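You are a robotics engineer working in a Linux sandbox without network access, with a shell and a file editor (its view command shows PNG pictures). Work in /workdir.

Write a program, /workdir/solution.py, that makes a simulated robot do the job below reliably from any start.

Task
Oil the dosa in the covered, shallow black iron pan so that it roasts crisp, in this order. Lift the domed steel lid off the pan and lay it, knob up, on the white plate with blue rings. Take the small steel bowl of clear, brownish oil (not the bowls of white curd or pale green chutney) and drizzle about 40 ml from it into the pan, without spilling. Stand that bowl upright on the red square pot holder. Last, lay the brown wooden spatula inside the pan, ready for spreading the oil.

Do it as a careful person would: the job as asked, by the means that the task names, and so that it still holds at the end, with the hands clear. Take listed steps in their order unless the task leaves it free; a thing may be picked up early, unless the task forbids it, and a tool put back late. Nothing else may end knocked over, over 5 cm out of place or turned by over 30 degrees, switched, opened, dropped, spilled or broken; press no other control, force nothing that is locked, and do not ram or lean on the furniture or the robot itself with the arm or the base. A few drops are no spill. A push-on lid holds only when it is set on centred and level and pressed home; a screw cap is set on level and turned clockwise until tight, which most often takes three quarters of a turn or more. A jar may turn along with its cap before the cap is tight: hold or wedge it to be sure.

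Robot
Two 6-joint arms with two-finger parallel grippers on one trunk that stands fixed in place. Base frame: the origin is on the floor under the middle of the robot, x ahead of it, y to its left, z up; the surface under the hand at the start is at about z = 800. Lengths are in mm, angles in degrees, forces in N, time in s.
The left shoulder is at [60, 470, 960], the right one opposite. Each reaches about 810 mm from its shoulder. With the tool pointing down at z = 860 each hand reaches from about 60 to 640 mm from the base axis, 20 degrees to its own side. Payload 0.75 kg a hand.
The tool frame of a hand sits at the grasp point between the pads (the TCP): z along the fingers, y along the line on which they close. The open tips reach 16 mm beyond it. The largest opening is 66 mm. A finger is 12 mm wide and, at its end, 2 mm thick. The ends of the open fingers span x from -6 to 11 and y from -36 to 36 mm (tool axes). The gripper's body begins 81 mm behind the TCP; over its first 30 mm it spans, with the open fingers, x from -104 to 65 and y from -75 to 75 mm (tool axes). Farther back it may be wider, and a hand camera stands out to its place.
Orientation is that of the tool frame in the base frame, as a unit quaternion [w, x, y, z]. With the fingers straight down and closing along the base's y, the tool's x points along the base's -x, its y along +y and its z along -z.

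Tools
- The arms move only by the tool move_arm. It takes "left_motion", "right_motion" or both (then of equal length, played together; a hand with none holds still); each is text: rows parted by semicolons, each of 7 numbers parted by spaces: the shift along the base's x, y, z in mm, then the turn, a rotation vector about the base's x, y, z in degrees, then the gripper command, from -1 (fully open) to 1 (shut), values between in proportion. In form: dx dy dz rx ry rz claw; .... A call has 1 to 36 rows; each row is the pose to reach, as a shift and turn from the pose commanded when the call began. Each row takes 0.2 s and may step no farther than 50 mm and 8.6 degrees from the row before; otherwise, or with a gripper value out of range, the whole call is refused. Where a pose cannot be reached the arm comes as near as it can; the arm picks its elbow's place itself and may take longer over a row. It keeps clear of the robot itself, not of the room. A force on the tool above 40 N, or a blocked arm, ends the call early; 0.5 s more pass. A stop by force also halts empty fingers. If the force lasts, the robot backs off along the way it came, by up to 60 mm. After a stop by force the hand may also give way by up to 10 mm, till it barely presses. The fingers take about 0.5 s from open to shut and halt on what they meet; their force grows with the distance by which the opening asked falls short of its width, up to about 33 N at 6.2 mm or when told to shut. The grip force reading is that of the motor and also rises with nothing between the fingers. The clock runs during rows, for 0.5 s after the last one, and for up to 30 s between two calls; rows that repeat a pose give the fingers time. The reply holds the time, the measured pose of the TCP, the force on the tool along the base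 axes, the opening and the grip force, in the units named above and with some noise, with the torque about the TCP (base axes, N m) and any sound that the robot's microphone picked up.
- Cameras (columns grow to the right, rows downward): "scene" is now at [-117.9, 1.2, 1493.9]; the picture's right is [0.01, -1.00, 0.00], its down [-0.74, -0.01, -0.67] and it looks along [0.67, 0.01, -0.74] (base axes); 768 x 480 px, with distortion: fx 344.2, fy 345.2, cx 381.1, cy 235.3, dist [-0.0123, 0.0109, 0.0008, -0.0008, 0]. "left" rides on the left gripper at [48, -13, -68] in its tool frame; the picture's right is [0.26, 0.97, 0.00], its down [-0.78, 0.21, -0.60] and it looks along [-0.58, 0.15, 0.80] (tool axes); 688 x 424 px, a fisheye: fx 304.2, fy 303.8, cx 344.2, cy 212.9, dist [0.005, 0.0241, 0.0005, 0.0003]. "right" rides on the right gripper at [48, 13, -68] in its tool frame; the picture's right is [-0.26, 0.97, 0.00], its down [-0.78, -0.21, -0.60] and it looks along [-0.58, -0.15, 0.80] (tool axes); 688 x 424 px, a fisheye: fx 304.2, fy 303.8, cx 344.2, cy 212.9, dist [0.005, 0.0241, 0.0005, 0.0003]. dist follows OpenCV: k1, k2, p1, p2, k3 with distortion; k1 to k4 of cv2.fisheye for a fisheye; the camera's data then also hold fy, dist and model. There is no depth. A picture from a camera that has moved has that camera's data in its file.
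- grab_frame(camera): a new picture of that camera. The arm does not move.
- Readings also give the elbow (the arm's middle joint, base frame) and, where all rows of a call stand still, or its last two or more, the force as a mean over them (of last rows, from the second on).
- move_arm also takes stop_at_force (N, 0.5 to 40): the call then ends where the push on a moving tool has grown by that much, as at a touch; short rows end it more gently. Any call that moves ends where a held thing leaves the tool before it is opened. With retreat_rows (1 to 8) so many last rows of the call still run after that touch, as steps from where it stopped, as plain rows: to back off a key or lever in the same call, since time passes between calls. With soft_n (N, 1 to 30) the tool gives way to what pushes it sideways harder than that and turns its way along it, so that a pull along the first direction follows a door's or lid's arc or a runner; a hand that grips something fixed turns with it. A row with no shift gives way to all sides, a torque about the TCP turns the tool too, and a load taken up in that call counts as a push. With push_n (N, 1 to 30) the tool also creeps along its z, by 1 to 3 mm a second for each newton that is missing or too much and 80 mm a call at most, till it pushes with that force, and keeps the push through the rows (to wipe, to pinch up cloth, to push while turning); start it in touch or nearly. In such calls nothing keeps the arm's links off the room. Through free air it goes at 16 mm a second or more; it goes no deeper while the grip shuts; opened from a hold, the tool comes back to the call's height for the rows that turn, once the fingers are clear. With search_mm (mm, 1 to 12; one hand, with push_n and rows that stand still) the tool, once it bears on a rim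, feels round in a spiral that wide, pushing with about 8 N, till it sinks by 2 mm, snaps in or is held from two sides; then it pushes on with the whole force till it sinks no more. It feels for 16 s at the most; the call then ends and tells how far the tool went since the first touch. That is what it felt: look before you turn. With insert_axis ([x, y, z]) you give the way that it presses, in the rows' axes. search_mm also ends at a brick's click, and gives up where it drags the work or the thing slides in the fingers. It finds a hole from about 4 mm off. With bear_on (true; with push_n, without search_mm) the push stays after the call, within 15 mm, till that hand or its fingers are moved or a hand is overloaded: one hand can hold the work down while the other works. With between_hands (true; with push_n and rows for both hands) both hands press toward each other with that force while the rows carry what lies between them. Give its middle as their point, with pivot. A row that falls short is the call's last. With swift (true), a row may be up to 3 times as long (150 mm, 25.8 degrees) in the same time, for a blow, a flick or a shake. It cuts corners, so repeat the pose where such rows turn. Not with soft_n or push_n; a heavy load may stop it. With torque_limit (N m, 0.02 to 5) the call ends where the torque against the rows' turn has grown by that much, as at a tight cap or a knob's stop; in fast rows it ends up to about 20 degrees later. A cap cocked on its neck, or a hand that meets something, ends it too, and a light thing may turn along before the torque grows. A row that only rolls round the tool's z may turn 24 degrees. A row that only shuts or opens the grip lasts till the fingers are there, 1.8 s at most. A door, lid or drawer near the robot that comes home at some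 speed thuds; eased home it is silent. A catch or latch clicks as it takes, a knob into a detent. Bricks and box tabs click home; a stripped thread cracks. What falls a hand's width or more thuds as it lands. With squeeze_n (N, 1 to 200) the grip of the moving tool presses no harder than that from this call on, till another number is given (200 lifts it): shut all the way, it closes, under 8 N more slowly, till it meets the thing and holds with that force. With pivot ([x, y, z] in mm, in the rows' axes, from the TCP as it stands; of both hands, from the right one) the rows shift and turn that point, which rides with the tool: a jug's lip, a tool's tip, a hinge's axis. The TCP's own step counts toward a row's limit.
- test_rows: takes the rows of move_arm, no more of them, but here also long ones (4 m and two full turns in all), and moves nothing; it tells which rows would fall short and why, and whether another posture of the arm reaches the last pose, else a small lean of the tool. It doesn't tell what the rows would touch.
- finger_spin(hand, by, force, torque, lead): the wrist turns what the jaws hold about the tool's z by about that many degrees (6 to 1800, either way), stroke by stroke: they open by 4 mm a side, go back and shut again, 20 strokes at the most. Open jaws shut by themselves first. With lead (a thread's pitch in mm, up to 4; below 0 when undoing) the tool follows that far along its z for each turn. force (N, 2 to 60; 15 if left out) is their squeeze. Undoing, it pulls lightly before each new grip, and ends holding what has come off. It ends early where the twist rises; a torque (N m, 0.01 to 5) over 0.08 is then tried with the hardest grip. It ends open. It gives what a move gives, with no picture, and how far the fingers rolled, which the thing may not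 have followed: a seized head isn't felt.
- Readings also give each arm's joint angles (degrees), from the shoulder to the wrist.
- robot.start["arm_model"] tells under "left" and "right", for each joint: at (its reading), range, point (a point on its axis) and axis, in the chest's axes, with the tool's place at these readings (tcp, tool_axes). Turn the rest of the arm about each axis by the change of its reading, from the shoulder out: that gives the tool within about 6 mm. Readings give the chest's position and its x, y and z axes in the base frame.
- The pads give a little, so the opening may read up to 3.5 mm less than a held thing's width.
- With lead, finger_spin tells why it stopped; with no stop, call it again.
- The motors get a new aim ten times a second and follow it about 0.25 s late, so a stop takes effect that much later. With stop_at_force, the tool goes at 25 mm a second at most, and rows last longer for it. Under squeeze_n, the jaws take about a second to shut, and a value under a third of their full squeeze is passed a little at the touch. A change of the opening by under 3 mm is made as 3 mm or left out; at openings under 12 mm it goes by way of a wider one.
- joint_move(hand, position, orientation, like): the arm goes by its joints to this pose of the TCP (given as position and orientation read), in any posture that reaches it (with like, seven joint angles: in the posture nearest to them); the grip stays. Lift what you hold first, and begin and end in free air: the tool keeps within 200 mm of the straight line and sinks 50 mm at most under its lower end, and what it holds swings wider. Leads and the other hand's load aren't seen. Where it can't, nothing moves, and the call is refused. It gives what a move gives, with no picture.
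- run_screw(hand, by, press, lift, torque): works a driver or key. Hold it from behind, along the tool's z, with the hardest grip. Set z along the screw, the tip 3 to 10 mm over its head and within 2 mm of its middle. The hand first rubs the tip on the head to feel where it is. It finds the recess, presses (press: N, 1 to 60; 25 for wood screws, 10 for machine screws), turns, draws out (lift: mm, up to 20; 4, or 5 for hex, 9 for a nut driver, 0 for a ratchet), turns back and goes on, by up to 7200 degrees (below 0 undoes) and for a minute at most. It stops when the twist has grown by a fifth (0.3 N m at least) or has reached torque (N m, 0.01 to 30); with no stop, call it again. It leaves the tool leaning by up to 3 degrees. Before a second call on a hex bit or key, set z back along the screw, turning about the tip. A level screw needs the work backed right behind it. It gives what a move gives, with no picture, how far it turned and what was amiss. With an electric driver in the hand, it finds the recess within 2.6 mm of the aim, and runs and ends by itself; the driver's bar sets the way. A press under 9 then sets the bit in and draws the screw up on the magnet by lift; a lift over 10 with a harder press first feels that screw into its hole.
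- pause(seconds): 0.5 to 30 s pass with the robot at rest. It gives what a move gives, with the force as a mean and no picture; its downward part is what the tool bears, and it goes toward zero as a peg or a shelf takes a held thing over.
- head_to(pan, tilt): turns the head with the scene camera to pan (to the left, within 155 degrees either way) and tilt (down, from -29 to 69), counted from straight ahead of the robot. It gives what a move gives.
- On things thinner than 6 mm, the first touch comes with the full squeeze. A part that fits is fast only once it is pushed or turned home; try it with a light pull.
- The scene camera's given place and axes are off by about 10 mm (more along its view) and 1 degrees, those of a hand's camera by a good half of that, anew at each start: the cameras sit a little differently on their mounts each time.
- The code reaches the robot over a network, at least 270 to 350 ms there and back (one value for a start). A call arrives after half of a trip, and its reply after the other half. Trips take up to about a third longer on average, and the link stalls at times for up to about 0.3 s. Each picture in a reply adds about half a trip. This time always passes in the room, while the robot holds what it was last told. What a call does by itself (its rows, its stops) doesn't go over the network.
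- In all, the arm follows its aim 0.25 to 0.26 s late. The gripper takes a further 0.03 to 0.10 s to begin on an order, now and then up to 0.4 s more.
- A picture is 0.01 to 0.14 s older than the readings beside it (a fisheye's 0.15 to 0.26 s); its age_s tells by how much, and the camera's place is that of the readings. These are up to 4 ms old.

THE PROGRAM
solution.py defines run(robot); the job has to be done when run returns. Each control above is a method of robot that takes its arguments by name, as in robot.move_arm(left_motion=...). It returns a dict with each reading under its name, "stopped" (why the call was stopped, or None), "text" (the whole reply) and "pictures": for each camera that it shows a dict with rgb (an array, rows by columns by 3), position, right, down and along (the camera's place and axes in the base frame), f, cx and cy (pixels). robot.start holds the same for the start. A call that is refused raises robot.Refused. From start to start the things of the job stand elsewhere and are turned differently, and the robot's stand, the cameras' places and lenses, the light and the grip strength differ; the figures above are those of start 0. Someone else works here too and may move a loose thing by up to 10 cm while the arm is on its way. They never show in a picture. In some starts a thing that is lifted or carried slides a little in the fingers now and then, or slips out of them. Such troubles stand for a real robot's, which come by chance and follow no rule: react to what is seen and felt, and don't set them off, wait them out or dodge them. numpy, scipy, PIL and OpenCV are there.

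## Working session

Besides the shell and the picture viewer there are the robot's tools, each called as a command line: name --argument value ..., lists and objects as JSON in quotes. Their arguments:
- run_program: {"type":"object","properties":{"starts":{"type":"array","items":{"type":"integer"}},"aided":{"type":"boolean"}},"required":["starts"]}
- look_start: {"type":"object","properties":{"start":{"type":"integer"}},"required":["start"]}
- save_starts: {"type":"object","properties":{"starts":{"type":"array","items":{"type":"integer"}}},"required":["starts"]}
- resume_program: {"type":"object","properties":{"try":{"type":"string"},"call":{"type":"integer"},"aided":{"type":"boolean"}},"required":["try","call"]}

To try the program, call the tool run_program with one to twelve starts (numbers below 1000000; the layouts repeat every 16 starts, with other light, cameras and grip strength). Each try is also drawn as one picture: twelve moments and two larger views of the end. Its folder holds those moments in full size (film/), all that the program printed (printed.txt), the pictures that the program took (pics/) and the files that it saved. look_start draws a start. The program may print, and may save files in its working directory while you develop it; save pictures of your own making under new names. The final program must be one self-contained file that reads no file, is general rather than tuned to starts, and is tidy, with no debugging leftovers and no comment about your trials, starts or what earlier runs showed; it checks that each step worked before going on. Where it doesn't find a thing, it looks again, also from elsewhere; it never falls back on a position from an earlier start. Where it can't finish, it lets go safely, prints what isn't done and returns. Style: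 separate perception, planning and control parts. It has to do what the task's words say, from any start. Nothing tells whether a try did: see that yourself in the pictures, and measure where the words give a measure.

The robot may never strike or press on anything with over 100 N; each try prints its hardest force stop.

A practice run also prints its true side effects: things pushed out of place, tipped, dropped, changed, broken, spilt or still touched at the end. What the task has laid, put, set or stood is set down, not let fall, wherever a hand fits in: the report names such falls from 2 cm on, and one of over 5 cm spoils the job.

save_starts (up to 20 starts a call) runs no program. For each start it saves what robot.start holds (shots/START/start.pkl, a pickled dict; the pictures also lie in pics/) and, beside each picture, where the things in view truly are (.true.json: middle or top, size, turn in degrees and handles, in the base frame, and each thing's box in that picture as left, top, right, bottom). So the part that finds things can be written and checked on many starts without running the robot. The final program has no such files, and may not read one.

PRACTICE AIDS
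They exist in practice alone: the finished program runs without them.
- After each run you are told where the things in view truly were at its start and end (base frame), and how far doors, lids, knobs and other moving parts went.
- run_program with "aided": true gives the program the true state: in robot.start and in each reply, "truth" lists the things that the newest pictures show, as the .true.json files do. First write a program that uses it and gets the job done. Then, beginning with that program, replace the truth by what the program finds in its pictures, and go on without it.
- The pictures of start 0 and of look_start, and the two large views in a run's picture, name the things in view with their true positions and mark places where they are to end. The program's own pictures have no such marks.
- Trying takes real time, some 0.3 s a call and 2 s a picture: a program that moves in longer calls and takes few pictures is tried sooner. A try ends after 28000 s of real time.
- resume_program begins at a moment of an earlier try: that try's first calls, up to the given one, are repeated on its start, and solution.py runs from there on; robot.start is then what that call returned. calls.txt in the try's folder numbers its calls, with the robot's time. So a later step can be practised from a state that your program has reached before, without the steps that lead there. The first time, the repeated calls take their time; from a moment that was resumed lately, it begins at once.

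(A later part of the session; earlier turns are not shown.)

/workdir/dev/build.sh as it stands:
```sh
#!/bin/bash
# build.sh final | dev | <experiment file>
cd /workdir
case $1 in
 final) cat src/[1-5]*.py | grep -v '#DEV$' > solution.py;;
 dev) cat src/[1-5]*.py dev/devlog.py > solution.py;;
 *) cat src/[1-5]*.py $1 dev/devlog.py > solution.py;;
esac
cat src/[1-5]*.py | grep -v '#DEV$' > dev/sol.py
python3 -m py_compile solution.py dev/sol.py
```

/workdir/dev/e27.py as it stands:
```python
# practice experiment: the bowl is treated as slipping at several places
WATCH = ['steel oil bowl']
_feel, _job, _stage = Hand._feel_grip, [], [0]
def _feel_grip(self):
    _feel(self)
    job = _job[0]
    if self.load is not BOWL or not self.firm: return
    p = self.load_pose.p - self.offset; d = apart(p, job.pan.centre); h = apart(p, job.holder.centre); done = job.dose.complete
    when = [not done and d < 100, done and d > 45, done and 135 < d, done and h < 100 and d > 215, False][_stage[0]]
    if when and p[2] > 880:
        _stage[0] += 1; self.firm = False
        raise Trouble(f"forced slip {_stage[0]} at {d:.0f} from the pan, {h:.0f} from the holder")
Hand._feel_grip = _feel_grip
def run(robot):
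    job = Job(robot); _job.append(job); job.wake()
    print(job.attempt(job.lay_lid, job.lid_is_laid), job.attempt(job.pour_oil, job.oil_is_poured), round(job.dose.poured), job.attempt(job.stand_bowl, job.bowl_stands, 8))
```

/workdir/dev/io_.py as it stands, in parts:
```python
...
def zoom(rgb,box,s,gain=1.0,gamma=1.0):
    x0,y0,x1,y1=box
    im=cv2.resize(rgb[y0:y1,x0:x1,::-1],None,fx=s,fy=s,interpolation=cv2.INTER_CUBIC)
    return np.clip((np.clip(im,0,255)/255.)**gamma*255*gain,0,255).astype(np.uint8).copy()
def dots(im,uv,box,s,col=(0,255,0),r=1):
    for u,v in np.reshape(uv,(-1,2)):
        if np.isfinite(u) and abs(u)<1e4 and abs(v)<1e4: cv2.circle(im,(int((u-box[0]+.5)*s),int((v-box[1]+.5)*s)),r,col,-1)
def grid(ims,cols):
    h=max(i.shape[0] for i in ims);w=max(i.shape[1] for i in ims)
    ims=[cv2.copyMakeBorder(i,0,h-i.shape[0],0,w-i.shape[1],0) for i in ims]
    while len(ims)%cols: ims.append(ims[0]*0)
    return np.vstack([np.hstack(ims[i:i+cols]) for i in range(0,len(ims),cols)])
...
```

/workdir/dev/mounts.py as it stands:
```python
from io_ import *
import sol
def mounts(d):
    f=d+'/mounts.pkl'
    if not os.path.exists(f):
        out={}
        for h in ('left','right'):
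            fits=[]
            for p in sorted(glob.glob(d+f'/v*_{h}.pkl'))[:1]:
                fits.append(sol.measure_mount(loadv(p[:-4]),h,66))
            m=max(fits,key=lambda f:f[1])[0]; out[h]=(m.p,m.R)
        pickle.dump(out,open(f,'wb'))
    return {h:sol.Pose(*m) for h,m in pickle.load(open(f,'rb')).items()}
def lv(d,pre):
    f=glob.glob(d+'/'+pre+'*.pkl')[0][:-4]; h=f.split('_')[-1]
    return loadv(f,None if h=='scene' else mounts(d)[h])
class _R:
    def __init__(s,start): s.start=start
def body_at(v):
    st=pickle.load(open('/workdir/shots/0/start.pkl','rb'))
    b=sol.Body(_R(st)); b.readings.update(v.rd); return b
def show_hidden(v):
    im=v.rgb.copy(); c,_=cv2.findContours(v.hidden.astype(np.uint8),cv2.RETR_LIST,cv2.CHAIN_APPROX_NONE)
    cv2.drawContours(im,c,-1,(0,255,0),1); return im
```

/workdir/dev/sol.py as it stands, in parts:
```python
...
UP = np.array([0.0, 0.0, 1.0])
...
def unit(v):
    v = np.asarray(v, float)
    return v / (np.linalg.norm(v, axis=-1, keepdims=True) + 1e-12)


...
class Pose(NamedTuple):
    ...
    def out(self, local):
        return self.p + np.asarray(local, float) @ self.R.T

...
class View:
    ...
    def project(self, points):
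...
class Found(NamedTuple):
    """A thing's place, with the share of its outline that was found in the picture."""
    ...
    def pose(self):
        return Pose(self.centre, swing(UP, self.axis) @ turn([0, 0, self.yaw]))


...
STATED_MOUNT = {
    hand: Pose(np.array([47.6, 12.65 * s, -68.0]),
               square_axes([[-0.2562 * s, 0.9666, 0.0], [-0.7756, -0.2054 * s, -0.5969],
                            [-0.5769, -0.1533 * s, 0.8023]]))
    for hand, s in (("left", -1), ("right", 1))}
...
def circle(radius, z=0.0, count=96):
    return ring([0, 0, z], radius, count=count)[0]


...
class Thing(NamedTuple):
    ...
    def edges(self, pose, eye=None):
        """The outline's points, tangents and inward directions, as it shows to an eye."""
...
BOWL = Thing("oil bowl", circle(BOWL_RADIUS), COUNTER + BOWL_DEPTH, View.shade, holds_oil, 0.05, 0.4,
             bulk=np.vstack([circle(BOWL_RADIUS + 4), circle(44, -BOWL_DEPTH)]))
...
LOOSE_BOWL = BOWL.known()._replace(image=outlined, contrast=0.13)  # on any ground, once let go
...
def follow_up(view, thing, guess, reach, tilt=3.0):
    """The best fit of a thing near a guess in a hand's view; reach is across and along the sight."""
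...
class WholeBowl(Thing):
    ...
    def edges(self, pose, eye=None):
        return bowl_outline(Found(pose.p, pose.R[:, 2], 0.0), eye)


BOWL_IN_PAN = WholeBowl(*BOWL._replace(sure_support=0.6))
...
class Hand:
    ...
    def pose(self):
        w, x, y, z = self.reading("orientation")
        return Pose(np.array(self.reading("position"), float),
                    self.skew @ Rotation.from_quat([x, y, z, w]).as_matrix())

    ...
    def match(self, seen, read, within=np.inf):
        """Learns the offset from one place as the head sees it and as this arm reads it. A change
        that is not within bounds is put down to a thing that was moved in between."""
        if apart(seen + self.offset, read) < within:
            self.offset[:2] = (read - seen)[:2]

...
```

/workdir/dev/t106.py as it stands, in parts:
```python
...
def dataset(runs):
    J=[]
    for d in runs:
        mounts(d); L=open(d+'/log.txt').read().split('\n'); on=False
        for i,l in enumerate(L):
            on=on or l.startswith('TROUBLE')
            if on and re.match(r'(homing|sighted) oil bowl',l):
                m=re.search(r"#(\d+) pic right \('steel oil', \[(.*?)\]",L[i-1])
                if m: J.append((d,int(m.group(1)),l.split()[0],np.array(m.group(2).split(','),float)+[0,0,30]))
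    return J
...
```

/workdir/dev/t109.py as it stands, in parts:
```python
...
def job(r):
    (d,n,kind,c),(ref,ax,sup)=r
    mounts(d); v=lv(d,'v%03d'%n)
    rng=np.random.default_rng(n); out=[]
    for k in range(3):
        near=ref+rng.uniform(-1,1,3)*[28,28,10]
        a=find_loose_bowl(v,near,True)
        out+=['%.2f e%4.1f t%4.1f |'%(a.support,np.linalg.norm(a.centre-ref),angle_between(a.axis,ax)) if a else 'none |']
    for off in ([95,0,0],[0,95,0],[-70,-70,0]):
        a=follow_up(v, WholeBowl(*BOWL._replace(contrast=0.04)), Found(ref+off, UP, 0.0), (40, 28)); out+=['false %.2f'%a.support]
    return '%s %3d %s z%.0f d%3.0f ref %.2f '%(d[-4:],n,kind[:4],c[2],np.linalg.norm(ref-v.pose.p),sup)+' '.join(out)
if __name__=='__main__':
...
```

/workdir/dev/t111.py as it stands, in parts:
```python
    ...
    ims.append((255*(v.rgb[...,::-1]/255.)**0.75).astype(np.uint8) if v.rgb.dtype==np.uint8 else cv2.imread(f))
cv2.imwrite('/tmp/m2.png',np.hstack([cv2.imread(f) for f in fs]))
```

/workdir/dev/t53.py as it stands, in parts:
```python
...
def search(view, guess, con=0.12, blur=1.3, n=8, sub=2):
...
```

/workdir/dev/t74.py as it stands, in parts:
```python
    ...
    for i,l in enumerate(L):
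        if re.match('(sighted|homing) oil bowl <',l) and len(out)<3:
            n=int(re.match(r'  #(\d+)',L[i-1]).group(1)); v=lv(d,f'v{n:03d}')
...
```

```bash
cd /workdir; grep "^mount" runs/024_start51/log.txt runs/031_start1007/log.txt; python3 - <<'E'
import sys; sys.path.insert(0,'dev')
from mounts import *
for d in ('runs/024_start51','runs/031_start1007'):
    print(mounts(d)['right'].p - sol.STATED_MOUNT['right'].p)
E
grep -n "homing oil\|sighted oil\|TROUBLE" -B1 runs/024_start51/log.txt runs/031_start1007/log.txt | cut -c1-150
```

```text
runs/024_start51/log.txt:mount left [-2.9 -3.5  1. ] 1.0
runs/024_start51/log.txt:mount right [ 8.6 -4.4  2.1] 1.0
runs/031_start1007/log.txt:mount left [ 4.1 -0.1 -0.4] 1.0
runs/031_start1007/log.txt:mount right [-5.9 -7.1 -0.3] 0.98
[ 8.7 -4.4  2. ]
[-5.9 -7.1 -0.3]
runs/024_start51/log.txt-58-  #44 pic right ('steel oil', [688.0, -166.0, 831.0], 0) ('wooden sp', [266.0, -354.0, 807.0], 0)
runs/024_start51/log.txt:59:sighted oil bowl <[ 687.7 -170.4  865.9] tilt [-3.3  3.3] sup 1.00 yaw 0>
--
runs/024_start51/log.txt-62-  #47 pic right ('steel oil', [688.0, -166.0, 831.0], 0) ('wooden sp', [266.0, -354.0, 807.0], 0)
runs/024_start51/log.txt:63:homing oil bowl <[ 679.6 -155.1  858. ] tilt [0.3 0.4] sup 0.97 yaw 0>
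--
runs/024_start51/log.txt-65-  #49 pic right ('steel oil', [688.0, -166.0, 831.0], 0) ('wooden sp', [266.0, -354.0, 807.0], 0)
runs/024_start51/log.txt:66:homing oil bowl <[ 682.4 -154.4  858. ] tilt [ 0.  -0.1] sup 0.85 yaw 0>
--
runs/031_start1007/log.txt-62-  #47 pic right ('steel oil', [688.0, -116.0, 831.0], 0) ('wooden sp', [226.0, -210.0, 807.0], 0)
runs/031_start1007/log.txt:63:sighted oil bowl <[ 691.4 -108.   873.9] tilt [-6.4  2.2] sup 0.95 yaw 0>
--
runs/031_start1007/log.txt-66-  #50 pic right ('steel oil', [688.0, -116.0, 831.0], 0) ('wooden sp', [226.0, -210.0, 807.0], 0)
runs/031_start1007/log.txt:67:homing oil bowl <[ 681.  -104.6  865.7] tilt [-1.   1.7] sup 0.96 yaw 0>
--
runs/031_start1007/log.txt-69-  #52 pic right ('steel oil', [688.0, -116.0, 831.0], 0) ('wooden sp', [226.0, -210.0, 807.0], 0)
runs/031_start1007/log.txt:70:homing oil bowl <[ 682.7 -103.9  864.7] tilt [ 0.3 -0.1] sup 0.78 yaw 0>
```

```bash
cd /workdir; cat > dev/t113.py <<'E'
from mounts import *
import re
from sol import *
from multiprocessing import Pool
def P(l): return np.array(re.search(r'<\[(.*?)\]',l).group(1).split(),float)
def T(l): return unit(np.r_[np.array(re.search(r'tilt \[(.*?)\]',l).group(1).split(),float)/57.3,1])
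J=[]
for f in sorted(glob.glob('runs/01[4-9]*/log.txt')+glob.glob('runs/02*/log.txt')+glob.glob('runs/03*/log.txt')):
    d=f[:-8]; L=open(f).read().split('\n'); last=None
    for i,l in enumerate(L):
        if l.startswith('sighted oil bowl <'): last=l
        if l.startswith('homing oil bowl') and last is not None and any(x.startswith('mount') for x in L):
            J.append((d,int(re.search(r"#(\d+) pic right",L[i-1]).group(1)),P(last),T(last),float(re.search(r'sup (\S+)',l).group(1)))); break
def job(j):
    d,n,g,ax,sup=j; v=lv(d,'v%03d'%n); out=[]
    rng=np.random.default_rng(n)
    for k in range(3):
        b=follow_up(v,BOWL,Found(g+k*rng.uniform(-1,1,3)*[8,8,4],ax,0.),(48,28),2); out.append(b)
    return '%s %3d old %.2f wide'%(d[5:],n,sup)+''.join(' %.2f(%.1f)'%(b.support,np.linalg.norm(b.centre-out[0].centre)) for b in out)
if __name__=='__main__':
    for d in {j[0] for j in J}: mounts(d)
    with Pool(2) as p: print('\n'.join(p.map(job,J,2)))
E
time PYTHONPATH=dev:$PYTHONPATH OMP_NUM_THREADS=1 python3 dev/t113.py
```

```text
014_start24  74 old 0.98 wide 0.98(0.0) 0.98(0.0) 0.98(0.0)
015_start18  51 old 0.96 wide 0.96(0.0) 0.96(0.0) 0.96(0.0)
015_start24  63 old 0.99 wide 0.99(0.0) 0.99(0.0) 0.99(0.0)
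016_start23  49 old 0.94 wide 0.95(0.0) 0.94(0.4) 0.94(0.3)
016_start24  62 old 0.97 wide 0.97(0.0) 0.97(0.0) 0.97(0.0)
017_start16  50 old 0.99 wide 0.99(0.0) 0.99(0.0) 0.99(0.0)
017_start19  48 old 0.97 wide 0.97(0.0) 0.97(0.0) 0.97(0.0)
017_start26  51 old 0.99 wide 0.99(0.0) 0.99(0.0) 0.99(0.0)
018_start24  64 old 0.94 wide 0.95(0.0) 0.95(0.0) 0.95(0.0)
019_start16  49 old 0.97 wide 0.97(0.0) 0.97(0.0) 0.97(0.0)
019_start26  52 old 0.96 wide 0.96(0.0) 0.96(0.1) 0.96(0.1)
020_start33  47 old 1.00 wide 1.00(0.0) 1.00(0.0) 1.00(0.0)
020_start34  51 old 0.98 wide 0.98(0.0) 0.98(0.0) 0.98(0.0)
020_start36  49 old 0.99 wide 0.99(0.0) 0.99(0.0) 0.99(0.1)
020_start37  49 old 0.96 wide 0.96(0.0) 0.96(0.0) 0.96(0.0)
020_start38  51 old 0.96 wide 0.96(0.0) 0.96(0.0) 0.96(0.0)
020_start41  51 old 0.97 wide 0.96(0.0) 0.96(0.0) 0.96(0.0)
021_start19  16 old 0.95 wide 0.95(0.0) 0.95(0.0) 0.95(0.0)
021_start24  16 old 0.97 wide 0.97(0.0) 0.97(0.0) 0.97(0.0)
021_start36  16 old 1.00 wide 1.00(0.0) 1.00(0.0) 1.00(0.0)
024_start48  46 old 0.91 wide 0.91(0.0) 0.91(0.0) 0.91(0.1)
024_start51  47 old 0.97 wide 0.97(0.0) 0.97(0.0) 0.97(0.0)
024_start55  52 old 0.97 wide 0.97(0.0) 0.97(0.0) 0.97(0.0)
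024_start56  47 old 0.99 wide 0.99(0.0) 0.99(0.1) 0.99(0.0)
024_start58  49 old 0.95 wide 0.95(0.0) 0.95(0.0) 0.95(0.0)
024_start59  48 old 1.00 wide 1.00(0.0) 1.00(0.0) 1.00(0.0)
031_start1004  47 old 0.98 wide 0.98(0.0) 0.98(0.0) 0.98(0.0)
031_start1007  50 old 0.96 wide 0.96(0.0) 0.96(0.1) 0.96(0.1)
031_start1008  48 old 0.90 wide 0.90(0.0) 0.90(0.0) 0.90(0.0)
031_start1015  49 old 0.96 wide 0.96(0.0) 0.96(0.0) 0.96(0.0)
031_start1017  49 old 0.98 wide 0.98(0.0) 0.98(0.1) 0.98(0.1)
031_start1026  52 old 1.00 wide 1.00(0.0) 1.00(0.1) 1.00(0.0)
033_start2001  50 old 0.99 wide 0.99(0.0) 0.99(0.0) 0.99(0.0)
033_start2005  48 old 1.00 wide 1.00(0.0) 1.00(0.0) 1.00(0.0)
033_start2009  50 old 0.96 wide 0.96(0.0) 0.96(0.1) 0.97(0.1)
034_start2000  48 old 0.96 wide 0.96(0.0) 0.96(0.0) 0.96(0.0)
034_start2001  50 old 0.98 wide 0.98(0.0) 0.98(0.1) 0.98(0.1)
035_start2000  48 old 0.90 wide 0.90(0.0) 0.90(0.0) 0.90(0.0)
035_start2001  49 old 0.97 wide 0.97(0.0) 0.97(0.0) 0.97(0.0)
035_start2005  49 old 1.00 wide 1.00(0.0) 1.00(0.1) 1.00(0.0)
036_start2000  50 old 0.93 wide 0.93(0.0) 0.93(0.1) 0.93(0.1)
036_start2001  50 old 0.99 wide 0.99(0.0) 0.99(0.0) 0.99(0.0)
037_start2000  50 old 0.96 wide 0.96(0.0) 0.96(0.2) 0.96(0.2)
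037_start2012  52 old 1.00 wide 1.00(0.0) 1.00(0.0) 1.00(0.0)
real	0m46.062s
user	1m27.976s
sys	0m2.363s
```

```bash
cd /workdir; dev/build.sh dev/e27.py
```

```text
(no output)
```

run_program --starts '[2012,2014,2026]' --aided true

```text
start 2012: the program ran to its end; ended at 559 s after 285 calls; force stops 0; side effects: none; picture: runs/038_start2012/film.png
truly, at the start (base frame, mm): steel pan lid middle [400.0, 0.0, 852.0], turned -90.0 degrees; dinner plate middle [380.0, 320.0, 812.0], turned -90.0 degrees; steel oil bowl middle [688.0, -166.0, 831.0], turned -90.0 degrees; iron dosa pan middle [400.0, 0.0, 813.0], turned -90.0 degrees; pot holder middle [440.0, -300.0, 806.0], turned -90.0 degrees; wooden spatula middle [269.0, -364.0, 807.0], turned -72.0 degrees; oil spoon middle [565.0, -200.0, 807.0], turned 82.0 degrees; right burner knob middle [588.0, 25.0, 881.0], turned to 0.0 degrees (shut 0.0, open 170.0); middle burner knob middle [588.0, 257.0, 881.0], turned to 0.0 degrees (shut 0.0, open 170.0); lid middle [721.0, -263.0, 940.0], turned -72.0 degrees; oil jar middle [721.0, -263.0, 874.0], turned -72.0 degrees; lid middle [786.0, -313.0, 913.0], turned -90.0 degrees; lid middle [765.0, -395.0, 957.0], turned 180.0 degrees; black pepper jar middle [780.0, -395.0, 1045.0], turned 180.0 degrees; turmeric jar middle [765.0, -395.0, 923.0], turned 180.0 degrees
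truly, at the end (base frame, mm): steel pan lid middle [385.0, 323.0, 851.0], turned -89.0 degrees; dinner plate middle [379.0, 323.0, 812.0], turned -89.0 degrees; steel oil bowl middle [429.0, -285.0, 841.0], turned -100.0 degrees; iron dosa pan middle [400.0, 0.0, 813.0], turned -90.0 degrees; pot holder middle [441.0, -300.0, 806.0], turned -90.0 degrees; wooden spatula middle [269.0, -364.0, 807.0], turned -72.0 degrees; iron turner middle [260.0, 491.0, 804.0], turned -90.0 degrees; left burner knob middle [588.0, 483.0, 881.0], turned to 0.0 degrees (shut 0.0, open 170.0); lid middle [690.0, -395.0, 1079.0], turned 180.0 degrees; paprika jar middle [690.0, -395.0, 1045.0], turned 180.0 degrees; dish cloth middle [303.0, -703.0, 801.0], its own corners [[224.0, -618.0, 801.0], [219.0, -777.0, 801.0], [378.0, -785.0, 801.0], [383.0, -625.0, 801.0]], 100% lying open; lid middle [685.0, -395.0, 957.0], turned 180.0 degrees; middle burner knob middle [588.0, 257.0, 881.0], turned to 0.0 degrees (shut 0.0, open 170.0); cinnamon jar middle [685.0, -395.0, 923.0], turned 180.0 degrees; tongs middle [564.0, -645.0, 815.0], turned -90.0 degrees
truly, parts that move: right burner knob turns from 0 (shut) to 170 (open) degrees: 0 at the start, 0 to 0 on the way, 0 at the end; middle burner knob turns from 0 (shut) to 170 (open) degrees: 0 at the start, 0 to 0 on the way, 0 at the end; left burner knob turns from 0 (shut) to 170 (open) degrees: 0 at the start, 0 to 0 on the way, 0 at the end
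Trouble: forced slip 1 at 91 from the pan, 245 from the holder.
Trouble: forced slip 2 at 69 from the pan, 234 from the holder.
Trouble: forced slip 3 at 160 from the pan, 144 from the holder.
Trouble: forced slip 4 at 216 from the pan, 98 from the holder.
True True 40 True

start 2014: the program ran to its end; ended at 537 s after 279 calls; force stops 0; side effects: none; picture: runs/038_start2014/film.png
truly, at the start (base frame, mm): steel pan lid middle [400.0, -50.0, 852.0], turned -90.0 degrees; dinner plate middle [380.0, 270.0, 812.0], turned -90.0 degrees; steel oil bowl middle [688.0, -216.0, 831.0], turned -90.0 degrees; iron dosa pan middle [400.0, -50.0, 813.0], turned -90.0 degrees; pot holder middle [437.0, -429.0, 806.0], turned 163.0 degrees; wooden spatula middle [257.0, -470.0, 807.0], turned 66.0 degrees; oil spoon middle [565.0, -250.0, 807.0], turned 82.0 degrees; lid middle [722.0, -313.0, 940.0], turned -72.0 degrees; right burner knob middle [588.0, -24.0, 881.0], turned to 0.0 degrees (shut 0.0, open 170.0); oil jar middle [722.0, -313.0, 874.0], turned -72.0 degrees; black pepper jar middle [780.0, -445.0, 1045.0], turned 180.0 degrees; turmeric jar middle [765.0, -445.0, 923.0], turned 180.0 degrees; middle burner knob middle [588.0, 207.0, 881.0], turned to 0.0 degrees (shut 0.0, open 170.0); spice rack middle [778.0, -443.0, 951.0], turned -90.0 degrees; lid middle [786.0, -362.0, 913.0], turned -90.0 degrees; tongs middle [565.0, -695.0, 815.0], turned -90.0 degrees
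truly, at the end (base frame, mm): steel pan lid middle [376.0, 268.0, 851.0], turned -91.0 degrees; dinner plate middle [379.0, 270.0, 812.0], turned -90.0 degrees; steel oil bowl middle [430.0, -428.0, 842.0], turned -129.0 degrees; iron dosa pan middle [400.0, -50.0, 813.0], turned -90.0 degrees; pot holder middle [438.0, -428.0, 806.0], turned 163.0 degrees; wooden spatula middle [257.0, -470.0, 807.0], turned 66.0 degrees; iron turner middle [260.0, 441.0, 804.0], turned -90.0 degrees; left burner knob middle [588.0, 433.0, 881.0], turned to 0.0 degrees (shut 0.0, open 170.0); lid middle [690.0, -445.0, 1079.0], turned 180.0 degrees; paprika jar middle [690.0, -445.0, 1045.0], turned 180.0 degrees; lid middle [685.0, -445.0, 957.0], turned 180.0 degrees; cinnamon jar middle [685.0, -445.0, 923.0], turned 180.0 degrees; dish cloth middle [303.0, -753.0, 801.0], its own corners [[224.0, -668.0, 801.0], [219.0, -827.0, 801.0], [378.0, -834.0, 801.0], [383.0, -675.0, 801.0]], 100% lying open
truly, parts that move: right burner knob turns from 0 (shut) to 170 (open) degrees: 0 at the start, 0 to 0 on the way, 0 at the end; middle burner knob turns from 0 (shut) to 170 (open) degrees: 0 at the start, 0 to 0 on the way, 0 at the end; left burner knob turns from 0 (shut) to 170 (open) degrees: 0 at the start, 0 to 0 on the way, 0 at the end; top right drawers drawer slides from 0 (shut) to 475 (open) mm: 0 at the start, 0 to 0 on the way, 0 at the end
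Trouble: forced slip 1 at 96 from the pan, 316 from the holder.
Trouble: forced slip 2 at 48 from the pan, 332 from the holder.
Trouble: forced slip 3 at 143 from the pan, 237 from the holder.
Trouble: forced slip 4 at 291 from the pan, 91 from the holder.
True True 40 True

start 2026: the program ran to its end; ended at 521 s after 239 calls; force stops 0; side effects: none; picture: runs/038_start2026/film.png
truly, at the start (base frame, mm): steel pan lid middle [400.0, 0.0, 852.0], turned -90.0 degrees; dinner plate middle [450.0, 438.0, 812.0], turned -90.0 degrees; steel oil bowl middle [688.0, -166.0, 831.0], turned -90.0 degrees; iron dosa pan middle [400.0, 0.0, 813.0], turned -90.0 degrees; pot holder middle [402.0, -418.0, 806.0], turned -157.0 degrees; wooden spatula middle [244.0, -431.0, 807.0], turned -84.0 degrees; right burner knob middle [588.0, 25.0, 881.0], turned to 0.0 degrees (shut 0.0, open 170.0); middle burner knob middle [588.0, 257.0, 881.0], turned to 0.0 degrees (shut 0.0, open 170.0); oil spoon middle [565.0, -200.0, 807.0], turned 82.0 degrees; lid middle [721.0, -263.0, 940.0], turned -72.0 degrees; oil jar middle [721.0, -263.0, 874.0], turned -72.0 degrees; low pan support middle [778.0, 26.0, 925.0], turned -45.0 degrees; burner head middle [778.0, 26.0, 913.0], turned -90.0 degrees; drip tray middle [778.0, 26.0, 905.0], turned -70.0 degrees; black pepper jar middle [780.0, -395.0, 1045.0], turned 180.0 degrees
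truly, at the end (base frame, mm): steel pan lid middle [456.0, 447.0, 851.0], turned -89.0 degrees; dinner plate middle [450.0, 438.0, 812.0], turned -90.0 degrees; steel oil bowl middle [322.0, -168.0, 831.0], turned -81.0 degrees; iron dosa pan middle [400.0, 0.0, 813.0], turned -90.0 degrees; pot holder middle [402.0, -418.0, 806.0], turned -157.0 degrees; wooden spatula middle [244.0, -431.0, 807.0], turned -84.0 degrees; iron turner middle [260.0, 491.0, 804.0], turned -90.0 degrees; left burner knob middle [588.0, 483.0, 881.0], turned to 0.0 degrees (shut 0.0, open 170.0); lid middle [690.0, -395.0, 1079.0], turned 180.0 degrees; paprika jar middle [690.0, -395.0, 1045.0], turned 180.0 degrees; dish cloth middle [303.0, -703.0, 801.0], its own corners [[224.0, -618.0, 801.0], [219.0, -777.0, 801.0], [378.0, -785.0, 801.0], [383.0, -625.0, 801.0]], 100% lying open; lid middle [685.0, -395.0, 957.0], turned 180.0 degrees; middle burner knob middle [588.0, 257.0, 881.0], turned to 0.0 degrees (shut 0.0, open 170.0); cinnamon jar middle [685.0, -395.0, 923.0], turned 180.0 degrees; tongs middle [564.0, -645.0, 815.0], turned -90.0 degrees
truly, parts that move: right burner knob turns from 0 (shut) to 170 (open) degrees: 0 at the start, 0 to 0 on the way, 0 at the end; middle burner knob turns from 0 (shut) to 170 (open) degrees: 0 at the start, 0 to 0 on the way, 0 at the end; left burner knob turns from 0 (shut) to 170 (open) degrees: 0 at the start, 0 to 0 on the way, 0 at the end
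Trouble: forced slip 1 at 98 from the pan, 353 from the holder.
Trouble: forced slip 2 at 49 from the pan, 360 from the holder.
Trouble: forced slip 3 at 144 from the pan, 264 from the holder.
Trouble: the oil bowl is not where it was seen.
Trouble: the oil bowl is not where it was seen.
Trouble: the oil bowl is not where it was seen.
Trouble: the oil bowl is not where it was seen.
Trouble: the oil bowl is not where it was seen.
Trouble: the oil bowl is not where it was seen.
True True 40 False
```

```bash
cd /workdir; sed -n '/forced slip 3/,$p' runs/038_start2026/log.txt | grep -v "move r 2 t" | cut -c1-160 | head -40
```

```text
TROUBLE forced slip 3 at 144 from the pan, 264 from the holder
  # TILT 184 7
  #184 move r 7 t 391.9 [305.0, -136.1, 883.4] hd 80.1 lean 44.6 yz -10.1 F [11.7, 9.1, -7.6] w 4.3 27.6 q [46, 5, 134, 94, 16, -127] 
  #185 move r 7 t 394.1 [277.8, -149.9, 882.4] hd 80.3 lean 44.9 yz -10.6 F [10.9, 6.9, -6.6] w 4.3 27.7 q [48, 1, 140, 106, 16, -137] 
  #186 move r 5 t 395.9 [278.3, -151.0, 863.1] hd 80.1 lean 45.0 yz -10.8 F [0.4, 1.8, 4.2] w 4.3 27.5 q [48, 5, 141, 122, 17, -154] 
  # TILT 193 8
  # TILT 195 0
  #195 move r 3 t 407.6 [277.1, -152.3, 851.0] hd 80.6 lean 44.7 yz -10.9 F [-0.9, -3.6, -0.6] w 38.3 0.0 q [48, 7, 142, 127, 19, -160] 
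  #196 move r 10 t 410.5 [277.1, -150.4, 902.8] hd 80.6 lean 44.9 yz -10.8 F [1.9, 0.5, -5.7] w 38.3 0.1 q [48, -3, 139, 88, 15, -119] 
  #197 move r 19 t 415.1 [305.9, -455.9, 1124.0] hd 0.2 lean 23.0 yz -3.6 F [-6.3, -0.4, -10.1] w 66.1 0.0 q [8, -35, 112, -6, 81, 7] 
  #198 pic scene ('steel oil', [322.0, -168.0, 831.0], 0)
followed pot holder <[ 408.9 -405.5  807. ] tilt [-0.1 -0.3] sup 1.00 yaw 23>
  #199 move r 12 t 419.5 [189.6, -218.7, 1017.1] hd 34.8 lean 25.8 yz -3.5 F [-0.2, -9.0, -4.3] w 66.1 0.1 q [76, -26, 127, -22, 63, 48] 
  #200 pic right ('steel oil', [322.0, -168.0, 831.0], 0)
sighted oil bowl <[ 322.7 -174.2  866.4] tilt [-2.3  1.7] sup 0.74 yaw 0>
  #201 move r 3 t 422.4 [189.6, -217.3, 1017.8] hd 34.7 lean 26.1 yz -3.3 F [-1.6, -4.3, 0.2] w 40.0 0.0 q [76, -26, 127, -22, 62, 48] 
  #202 move r 19 t 427.1 [265.9, -211.2, 929.7] hd 82.8 lean 41.9 yz -5.1 F [-8.2, -2.6, 0.0] w 40.0 0.1 q [36, -14, 143, 59, 31, -95] 
  #203 pic right ('steel oil', [322.0, -168.0, 831.0], 0)
homing oil bowl <[ 298.1 -127.2  872. ] tilt [-0.3 -0.1] sup 0.63 yaw 0>
TROUBLE the oil bowl is not where it was seen
  #204 move r 19 t 433.0 [301.2, -458.7, 1119.6] hd 0.4 lean 25.3 yz -3.9 F [-6.2, 0.4, -9.3] w 66.1 0.0 q [8, -37, 115, -7, 78, 7] 
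  #205 pic scene ('steel oil', [322.0, -168.0, 831.0], 0)
followed pot holder <[ 408.8 -405.5  807. ] tilt [-0.1 -0.3] sup 1.00 yaw 23>
  #206 move r 12 t 437.4 [191.9, -218.3, 1016.3] hd 34.9 lean 27.0 yz -6.4 F [-1.2, -9.7, -3.3] w 66.1 0.1 q [78, -24, 127, -25, 64, 49] 
  #207 pic right ('steel oil', [322.0, -168.0, 831.0], 0)
sighted oil bowl <[ 317.6 -169.1  862.7] tilt [-0.3  0.3] sup 0.68 yaw 0>
  #208 move r 3 t 440.4 [192.2, -216.9, 1017.1] hd 34.7 lean 27.3 yz -6.2 F [0.3, -5.0, 0.2] w 40.0 0.0 q [78, -24, 127, -25, 64, 50] 
  #209 move r 19 t 445.1 [264.5, -211.2, 929.5] hd 83.0 lean 42.1 yz -5.1 F [-9.8, -4.7, -0.8] w 40.0 0.0 q [36, -14, 143, 59, 31, -96] 
  #210 pic right ('steel oil', [322.0, -168.0, 831.0], 0)
homing oil bowl <[ 297.5 -128.5  872.8] tilt [ 0.2 -0.2] sup 0.60 yaw 0>
TROUBLE the oil bowl is not where it was seen
  #211 move r 19 t 451.0 [300.3, -456.8, 1118.0] hd 0.4 lean 25.6 yz -4.2 F [-5.8, -1.8, -9.3] w 66.1 0.1 q [9, -38, 115, -8, 78, 8] 
  #212 pic scene ('steel oil', [322.0, -168.0, 831.0], 0)
followed pot holder <[ 408.8 -405.5  807. ] tilt [-0.1 -0.3] sup 1.00 yaw 23>
  #213 move r 12 t 455.3 [191.3, -220.0, 1018.8] hd 34.6 lean 27.2 yz -6.7 F [-1.1, -8.5, -3.3] w 66.1 0.1 q [78, -25, 127, -25, 65, 50] 
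  #214 pic right ('steel oil', [322.0, -168.0, 831.0], 0)
sighted oil bowl <[ 317.1 -168.8  862.2] tilt [-0.1  0. ] sup 0.78 yaw 0>
  #215 move r 3 t 458.0 [191.1, -218.9, 1018.3] hd 34.9 lean 27.2 yz -6.8 F [-1.0, -8.2, -4.0] w 40.0 0.2 q [78, -25, 126, -25, 65, 50] 
  #216 move r 19 t 462.7 [265.5, -210.1, 929.2] hd 82.8 lean 42.2 yz -5.3 F [-7.7, -3.0, 1.1] w 40.0 0.0 q [36, -14, 143, 60, 30, -96] 
  #217 pic right ('steel oil', [322.0, -168.0, 831.0], 0)
```

```bash
cd /workdir; cat > dev/t114.py <<'E'
from mounts import *
from sol import *
d='runs/038_start2026'; mounts(d); ims=[]
for n,g in ((200,[322,-174,866]),(203,[298,-127,872]),(210,[298,-127,872])):
    v=lv(d,'v%03d'%n); im=(255*(cv2.imread(d+'/v%03d_right.png'%n)/255.)**0.7).astype(np.uint8)
    for th,col in ((LOOSE_BOWL,(0,255,0)),(BOWL,(0,0,255)),(BOWL_IN_PAN,(255,255,0))):
        f=follow_up(v,th,Found(np.array(g,float),unit(np.array([-.04,.03,1])),0.),(24,16),3)
        print(n,f.centre.round(1),(f.axis[:2]*57).round(1),round(f.support,2))
        if th is LOOSE_BOWL:
            for u in v.project(th.edges(f.pose,v.pose.p)[0])[::2]: cv2.circle(im,tuple(np.round(u).astype(int)),1,col,-1)
    ims.append(im[0:300,60:560])
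cv2.imwrite('/tmp/m2.png',np.hstack(ims))
E
PYTHONPATH=dev:$PYTHONPATH OMP_NUM_THREADS=1 python3 dev/t114.py
```

```text
200 [ 328.9 -179.3  871.4] [-4.8  3.7] 0.74
200 [ 331.3 -178.3  869.2] [-3.8  3.8] 0.78
200 [ 331.7 -178.7  869.1] [-3.7  4.5] 0.68
203 [ 301.3 -147.8  874.4] [-3.1  1.3] 0.6
203 [ 301.8 -147.5  873.7] [-2.5  1.5] 0.7
203 [ 293.7 -130.   896.4] [-2.   4.5] 0.39
210 [ 301.2 -145.1  874.1] [-3.5  2.5] 0.58
210 [ 301.5 -146.9  873.6] [-2.6  1.8] 0.66
210 [ 304.2 -120.3  861.2] [-4.8 -1. ] 0.39
```

View /tmp/m2.png

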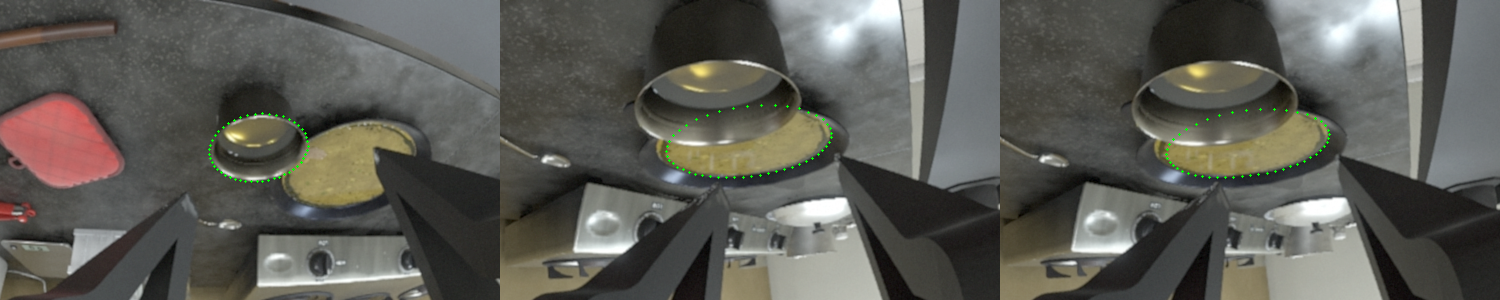

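```bash
cd /workdir; cat > dev/t115.py <<'E'
from mounts import *
import re
from sol import *
from multiprocessing import Pool
def P(l): return np.array(re.search(r'<\[(.*?)\]',l).group(1).split(),float)
J=[]
for f in sorted(glob.glob('runs/03[4-8]*/log.txt')):
    d=f[:-8]; L=open(f).read().split('\n'); seq=None; seen=set(); first=True
    for i,l in enumerate(L):
        if re.match('(sighted|homing) oil bowl',l):
            m=re.search(r"#(\d+) pic right \('steel oil', \[(.*?)\]",L[i-1])
            if not m: continue
            c=np.array(m.group(2).split(','),float)
            if l.startswith('sighted'):
                seq=[]; key=tuple(c)
                if sum(k==key for k,_ in seen)<2 and not first: J.append((d,c+[0,0,30],seq))
                seen.add((key,i)); 
            else: first=False
            seq.append(int(m.group(1)))
LOOKS=(LOOSE_BOWL,BOWL_IN_PAN)
def doubt(f): return f.thing.sure_support-f.support
def job(j):
    d,c,seq=j; f=Found(c+np.random.default_rng(seq[0]).uniform(-1,1,3)*[12,12,5],UP,0.); out='%s z%.0f'%(d[5:].replace('_start',' '),c[2]); ims=[]
    for k,n in enumerate(seq):
        v=lv(d,'v%03d'%n); dist=np.linalg.norm(f.centre-v.pose.p)
        reach,tilt=((48,28),3) if k==0 else ((48,28),2) if (dist>140 or k==1) else ((6,6),1)
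        fits=[follow_up(v,t,f,reach,tilt) for t in LOOKS]; g=min(fits,key=doubt)
        out+=' | %d L%.2f W%.2f d%.0f j%.0f'%(n,fits[0].support,fits[1].support,np.linalg.norm(fits[0].centre-fits[1].centre),np.linalg.norm(g.centre-f.centre))+('!' if doubt(g)>0.0 else ''); f=g
        if k<2:
            u=v.project(f.centre-20*UP).astype(int); h=int(min(170,max(70,75*300/np.linalg.norm(f.centre-v.pose.p))))
            y0=max(u[1]-int(h*.8),0); x0=max(u[0]-h,0); box=(x0,y0,x0+2*h,y0+int(1.6*h)); im=zoom(v.rgb,box,80/h,1,0.75)
            dots(im,v.project(f.thing.edges(f.pose,v.pose.p)[0])[::2],box,80/h,(0,255,0),1); cv2.putText(im,'%s %d'%(d[6:8]+d[-3:],n),(3,12),0,0.4,(0,255,255),1); ims.append(im)
    return out,ims
if __name__=='__main__':
    for d in {j[0] for j in J}: mounts(d)
    with Pool(2) as p: R=p.map(job,J,1)
    print('\n'.join(r[0] for r in R)); cv2.imwrite('/tmp/m2.png',grid([im for r in R for im in r[1]],11))
E
time PYTHONPATH=dev:$PYTHONPATH OMP_NUM_THREADS=1 python3 dev/t115.py
```

```text
034 2000 z861 | 88 L0.93 W0.85 d4 j16 | 91 L0.94 W0.74 d2 j18 | 93 L0.93 W0.72 d1 j1 | 95 L0.87 W0.54 d0 j2
034 2000 z886 | 225 L0.86 W0.47 d14 j5 | 228 L0.70 W0.52 d3 j24
034 2000 z886 | 233 L0.84 W0.50 d24 j19 | 236 L0.58 W0.42 d26 j28!
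035 2000 z861 | 91 L0.91 W0.81 d4 j21 | 94 L0.92 W0.79 d1 j20 | 97 L0.95 W0.74 d2 j1 | 99 L0.94 W0.51 d0 j2
035 2000 z861 | 121 L0.93 W0.80 d5 j8 | 124 L0.92 W0.76 d2 j18 | 126 L0.94 W0.72 d1 j1 | 128 L0.87 W0.51 d1 j2
035 2000 z861 | 181 L0.89 W0.84 d4 j14 | 184 L0.95 W0.82 d1 j18 | 186 L0.88 W0.77 d0 j1 | 188 L0.77 W0.55 d1 j2
035 2000 z867 | 219 L0.82 W0.85 d5 j8
035 2000 z867 | 223 L0.84 W0.83 d5 j10 | 226 L0.76 W0.68 d1 j22 | 228 L0.77 W0.71 d1 j1 | 231 L0.83 W0.67 d0 j2
035 2000 z867 | 319 L0.77 W0.80 d5 j23
035 2000 z867 | 323 L0.73 W0.79 d4 j16 | 326 L0.68 W0.62 d2 j23
035 2000 z861 | 379 L0.96 W0.72 d8 j19 | 382 L0.86 W0.69 d0 j25 | 384 L0.82 W0.66 d0 j1 | 386 L0.72 W0.48 d0 j3
035 2000 z861 | 415 L0.89 W0.83 d4 j15 | 418 L0.86 W0.80 d1 j23 | 420 L0.87 W0.78 d1 j1 | 423 L0.71 W0.53 d1 j3
035 2001 z867 | 90 L0.69 W0.80 d3 j10 | 93 L0.73 W0.78 d2 j18 | 95 L0.71 W0.72 d2 j1 | 97 L0.76 W0.64 d0 j2
035 2001 z867 | 184 L0.61 W0.69 d4 j4
035 2001 z867 | 192 L0.63 W0.74 d4 j17 | 195 L0.92 W0.73 d69 j59
035 2001 z867 | 250 L0.64 W0.72 d1 j9 | 253 L0.96 W0.72 d68 j57
035 2001 z867 | 257 L0.62 W0.70 d1 j22 | 260 L0.66 W0.70 d74 j20
035 2005 z867 | 89 L0.84 W0.87 d6 j11 | 92 L0.80 W0.71 d0 j15 | 94 L0.78 W0.74 d1 j1 | 96 L0.83 W0.65 d0 j1
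035 2005 z867 | 168 L0.73 W0.72 d1 j16 | 171 L0.97 W0.73 d69 j54 | 173 L0.89 W0.46 d35 j15 | 176 L0.19 W0.22 d14 j5!
035 2005 z861 | 209 L0.92 W0.67 d18 j11 | 212 L0.83 W0.68 d2 j15 | 214 L0.82 W0.66 d1 j1 | 216 L0.69 W0.50 d4 j3!
035 2005 z861 | 246 L0.85 W0.76 d4 j10 | 249 L0.86 W0.69 d3 j14 | 251 L0.79 W0.66 d3 j0 | 253 L0.74 W0.55 d0 j2
036 2000 z861 | 95 L1.00 W0.79 d3 j23 | 98 L0.94 W0.81 d1 j20 | 100 L0.91 W0.75 d1 j1 | 102 L0.75 W0.51 d1 j2
036 2000 z867 | 138 L0.78 W0.83 d4 j15 | 141 L0.71 W0.64 d1 j22
036 2000 z867 | 145 L0.75 W0.83 d3 j9 | 148 L0.71 W0.63 d1 j21
036 2001 z867 | 93 L0.71 W0.82 d4 j22 | 96 L0.73 W0.80 d3 j18 | 98 L0.68 W0.70 d2 j1 | 100 L0.69 W0.66 d2 j3
036 2001 z867 | 172 L0.58 W0.70 d3 j12 | 175 L0.75 W0.69 d72 j20 | 177 L0.65 W0.66 d3 j0 | 179 L0.60 W0.63 d1 j3
036 2001 z861 | 220 L0.74 W0.65 d1 j28 | 223 L0.68 W0.66 d2 j22 | 225 L0.61 W0.64 d30 j4 | 227 L0.68 W0.49 d1 j3!
036 2001 z861 | 262 L0.77 W0.71 d3 j20 | 265 L0.82 W0.71 d3 j20 | 267 L0.84 W0.76 d1 j1 | 269 L0.66 W0.51 d2 j3!
036 2001 z861 | 298 L0.80 W0.79 d5 j22 | 301 L0.79 W0.73 d3 j15 | 303 L0.74 W0.69 d4 j2 | 305 L0.67 W0.48 d4 j7!
037 2000 z861 | 78 L0.94 W0.78 d1 j22 | 82 L0.95 W0.83 d0 j24 | 84 L0.93 W0.81 d1 j2 | 86 L0.92 W0.70 d0 j2
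037 2000 z861 | 107 L0.95 W0.79 d4 j15 | 111 L0.93 W0.84 d1 j24 | 113 L0.94 W0.77 d1 j3 | 115 L0.91 W0.73 d0 j2
037 2000 z861 | 158 L0.91 W0.78 d4 j24 | 161 L0.92 W0.78 d1 j20 | 163 L0.94 W0.71 d1 j1 | 165 L0.77 W0.55 d1 j2
037 2000 z867 | 202 L0.84 W0.89 d7 j12 | 205 L0.78 W0.70 d0 j21 | 207 L0.85 W0.73 d0 j1 | 209 L0.78 W0.66 d0 j1
037 2000 z867 | 285 L0.72 W0.78 d5 j19 | 288 L0.71 W0.67 d1 j22 | 290 L0.70 W0.65 d2 j1 | 292 L0.73 W0.66 d1 j2
037 2000 z861 | 320 L0.92 W0.74 d4 j20
037 2000 z861 | 326 L0.93 W0.71 d5 j16 | 329 L0.79 W0.68 d1 j24 | 331 L0.79 W0.64 d2 j1 | 334 L0.71 W0.43 d4 j4
037 2000 z861 | 365 L0.86 W0.73 d3 j18 | 368 L0.89 W0.80 d1 j23 | 370 L0.91 W0.75 d0 j1 | 372 L0.71 W0.47 d0 j2
037 2012 z867 | 96 L0.79 W0.82 d1 j26 | 99 L0.76 W0.83 d92 j36 | 101 L0.73 W0.71 d2 j2 | 103 L0.75 W0.71 d0 j4
037 2012 z867 | 175 L0.75 W0.75 d2 j28 | 178 L0.71 W0.78 d85 j38
037 2012 z867 | 182 L0.69 W0.71 d1 j24 | 185 L0.77 W0.77 d85 j37
038 2012 z867 | 89 L0.82 W0.85 d6 j21 | 92 L0.78 W0.80 d1 j36 | 94 L0.75 W0.78 d1 j1 | 96 L0.76 W0.69 d0 j4
038 2012 z867 | 170 L0.71 W0.77 d3 j27 | 173 L0.77 W0.80 d84 j38 | 175 L0.64 W0.72 d1 j2 | 177 L0.70 W0.65 d1 j5
038 2012 z861 | 208 L0.85 W0.71 d2 j31 | 211 L0.76 W0.52 d5 j35 | 213 L0.74 W0.55 d5 j2 | 215 L0.60 W0.47 d0 j4!
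038 2012 z861 | 244 L0.85 W0.75 d5 j25 | 247 L0.80 W0.43 d38 j35 | 249 L0.72 W0.45 d32 j1 | 251 L0.68 W0.44 d0 j4!
038 2014 z867 | 86 L0.86 W0.90 d4 j10 | 89 L0.72 W0.71 d1 j25 | 91 L0.79 W0.68 d1 j1 | 94 L0.80 W0.64 d1 j4
038 2014 z867 | 171 L0.67 W0.73 d2 j22 | 174 L0.76 W0.70 d1 j26 | 176 L0.70 W0.62 d1 j2 | 178 L0.70 W0.61 d2 j1
038 2014 z861 | 209 L0.94 W0.69 d4 j14 | 212 L0.84 W0.65 d1 j24 | 214 L0.84 W0.63 d1 j1 | 216 L0.83 W0.51 d0 j4
038 2014 z861 | 247 L0.93 W0.75 d6 j21 | 250 L0.92 W0.73 d1 j23 | 252 L0.91 W0.66 d3 j1 | 254 L0.92 W0.53 d3 j5
038 2026 z867 | 86 L0.83 W0.89 d6 j4 | 89 L0.72 W0.76 d2 j22 | 91 L0.69 W0.68 d1 j1 | 93 L0.61 W0.66 d2 j4
038 2026 z867 | 164 L0.61 W0.76 d6 j20 | 167 L0.72 W0.69 d3 j23 | 169 L0.62 W0.68 d4 j1 | 171 L0.54 W0.69 d1 j4
038 2026 z861 | 200 L0.73 W0.67 d4 j21 | 203 L0.73 W0.68 d1 j26
038 2026 z861 | 207 L0.67 W0.62 d4 j19 | 210 L0.58 W0.67 d34 j26
real	2m19.057s
user	4m21.045s
sys	0m6.009s
```

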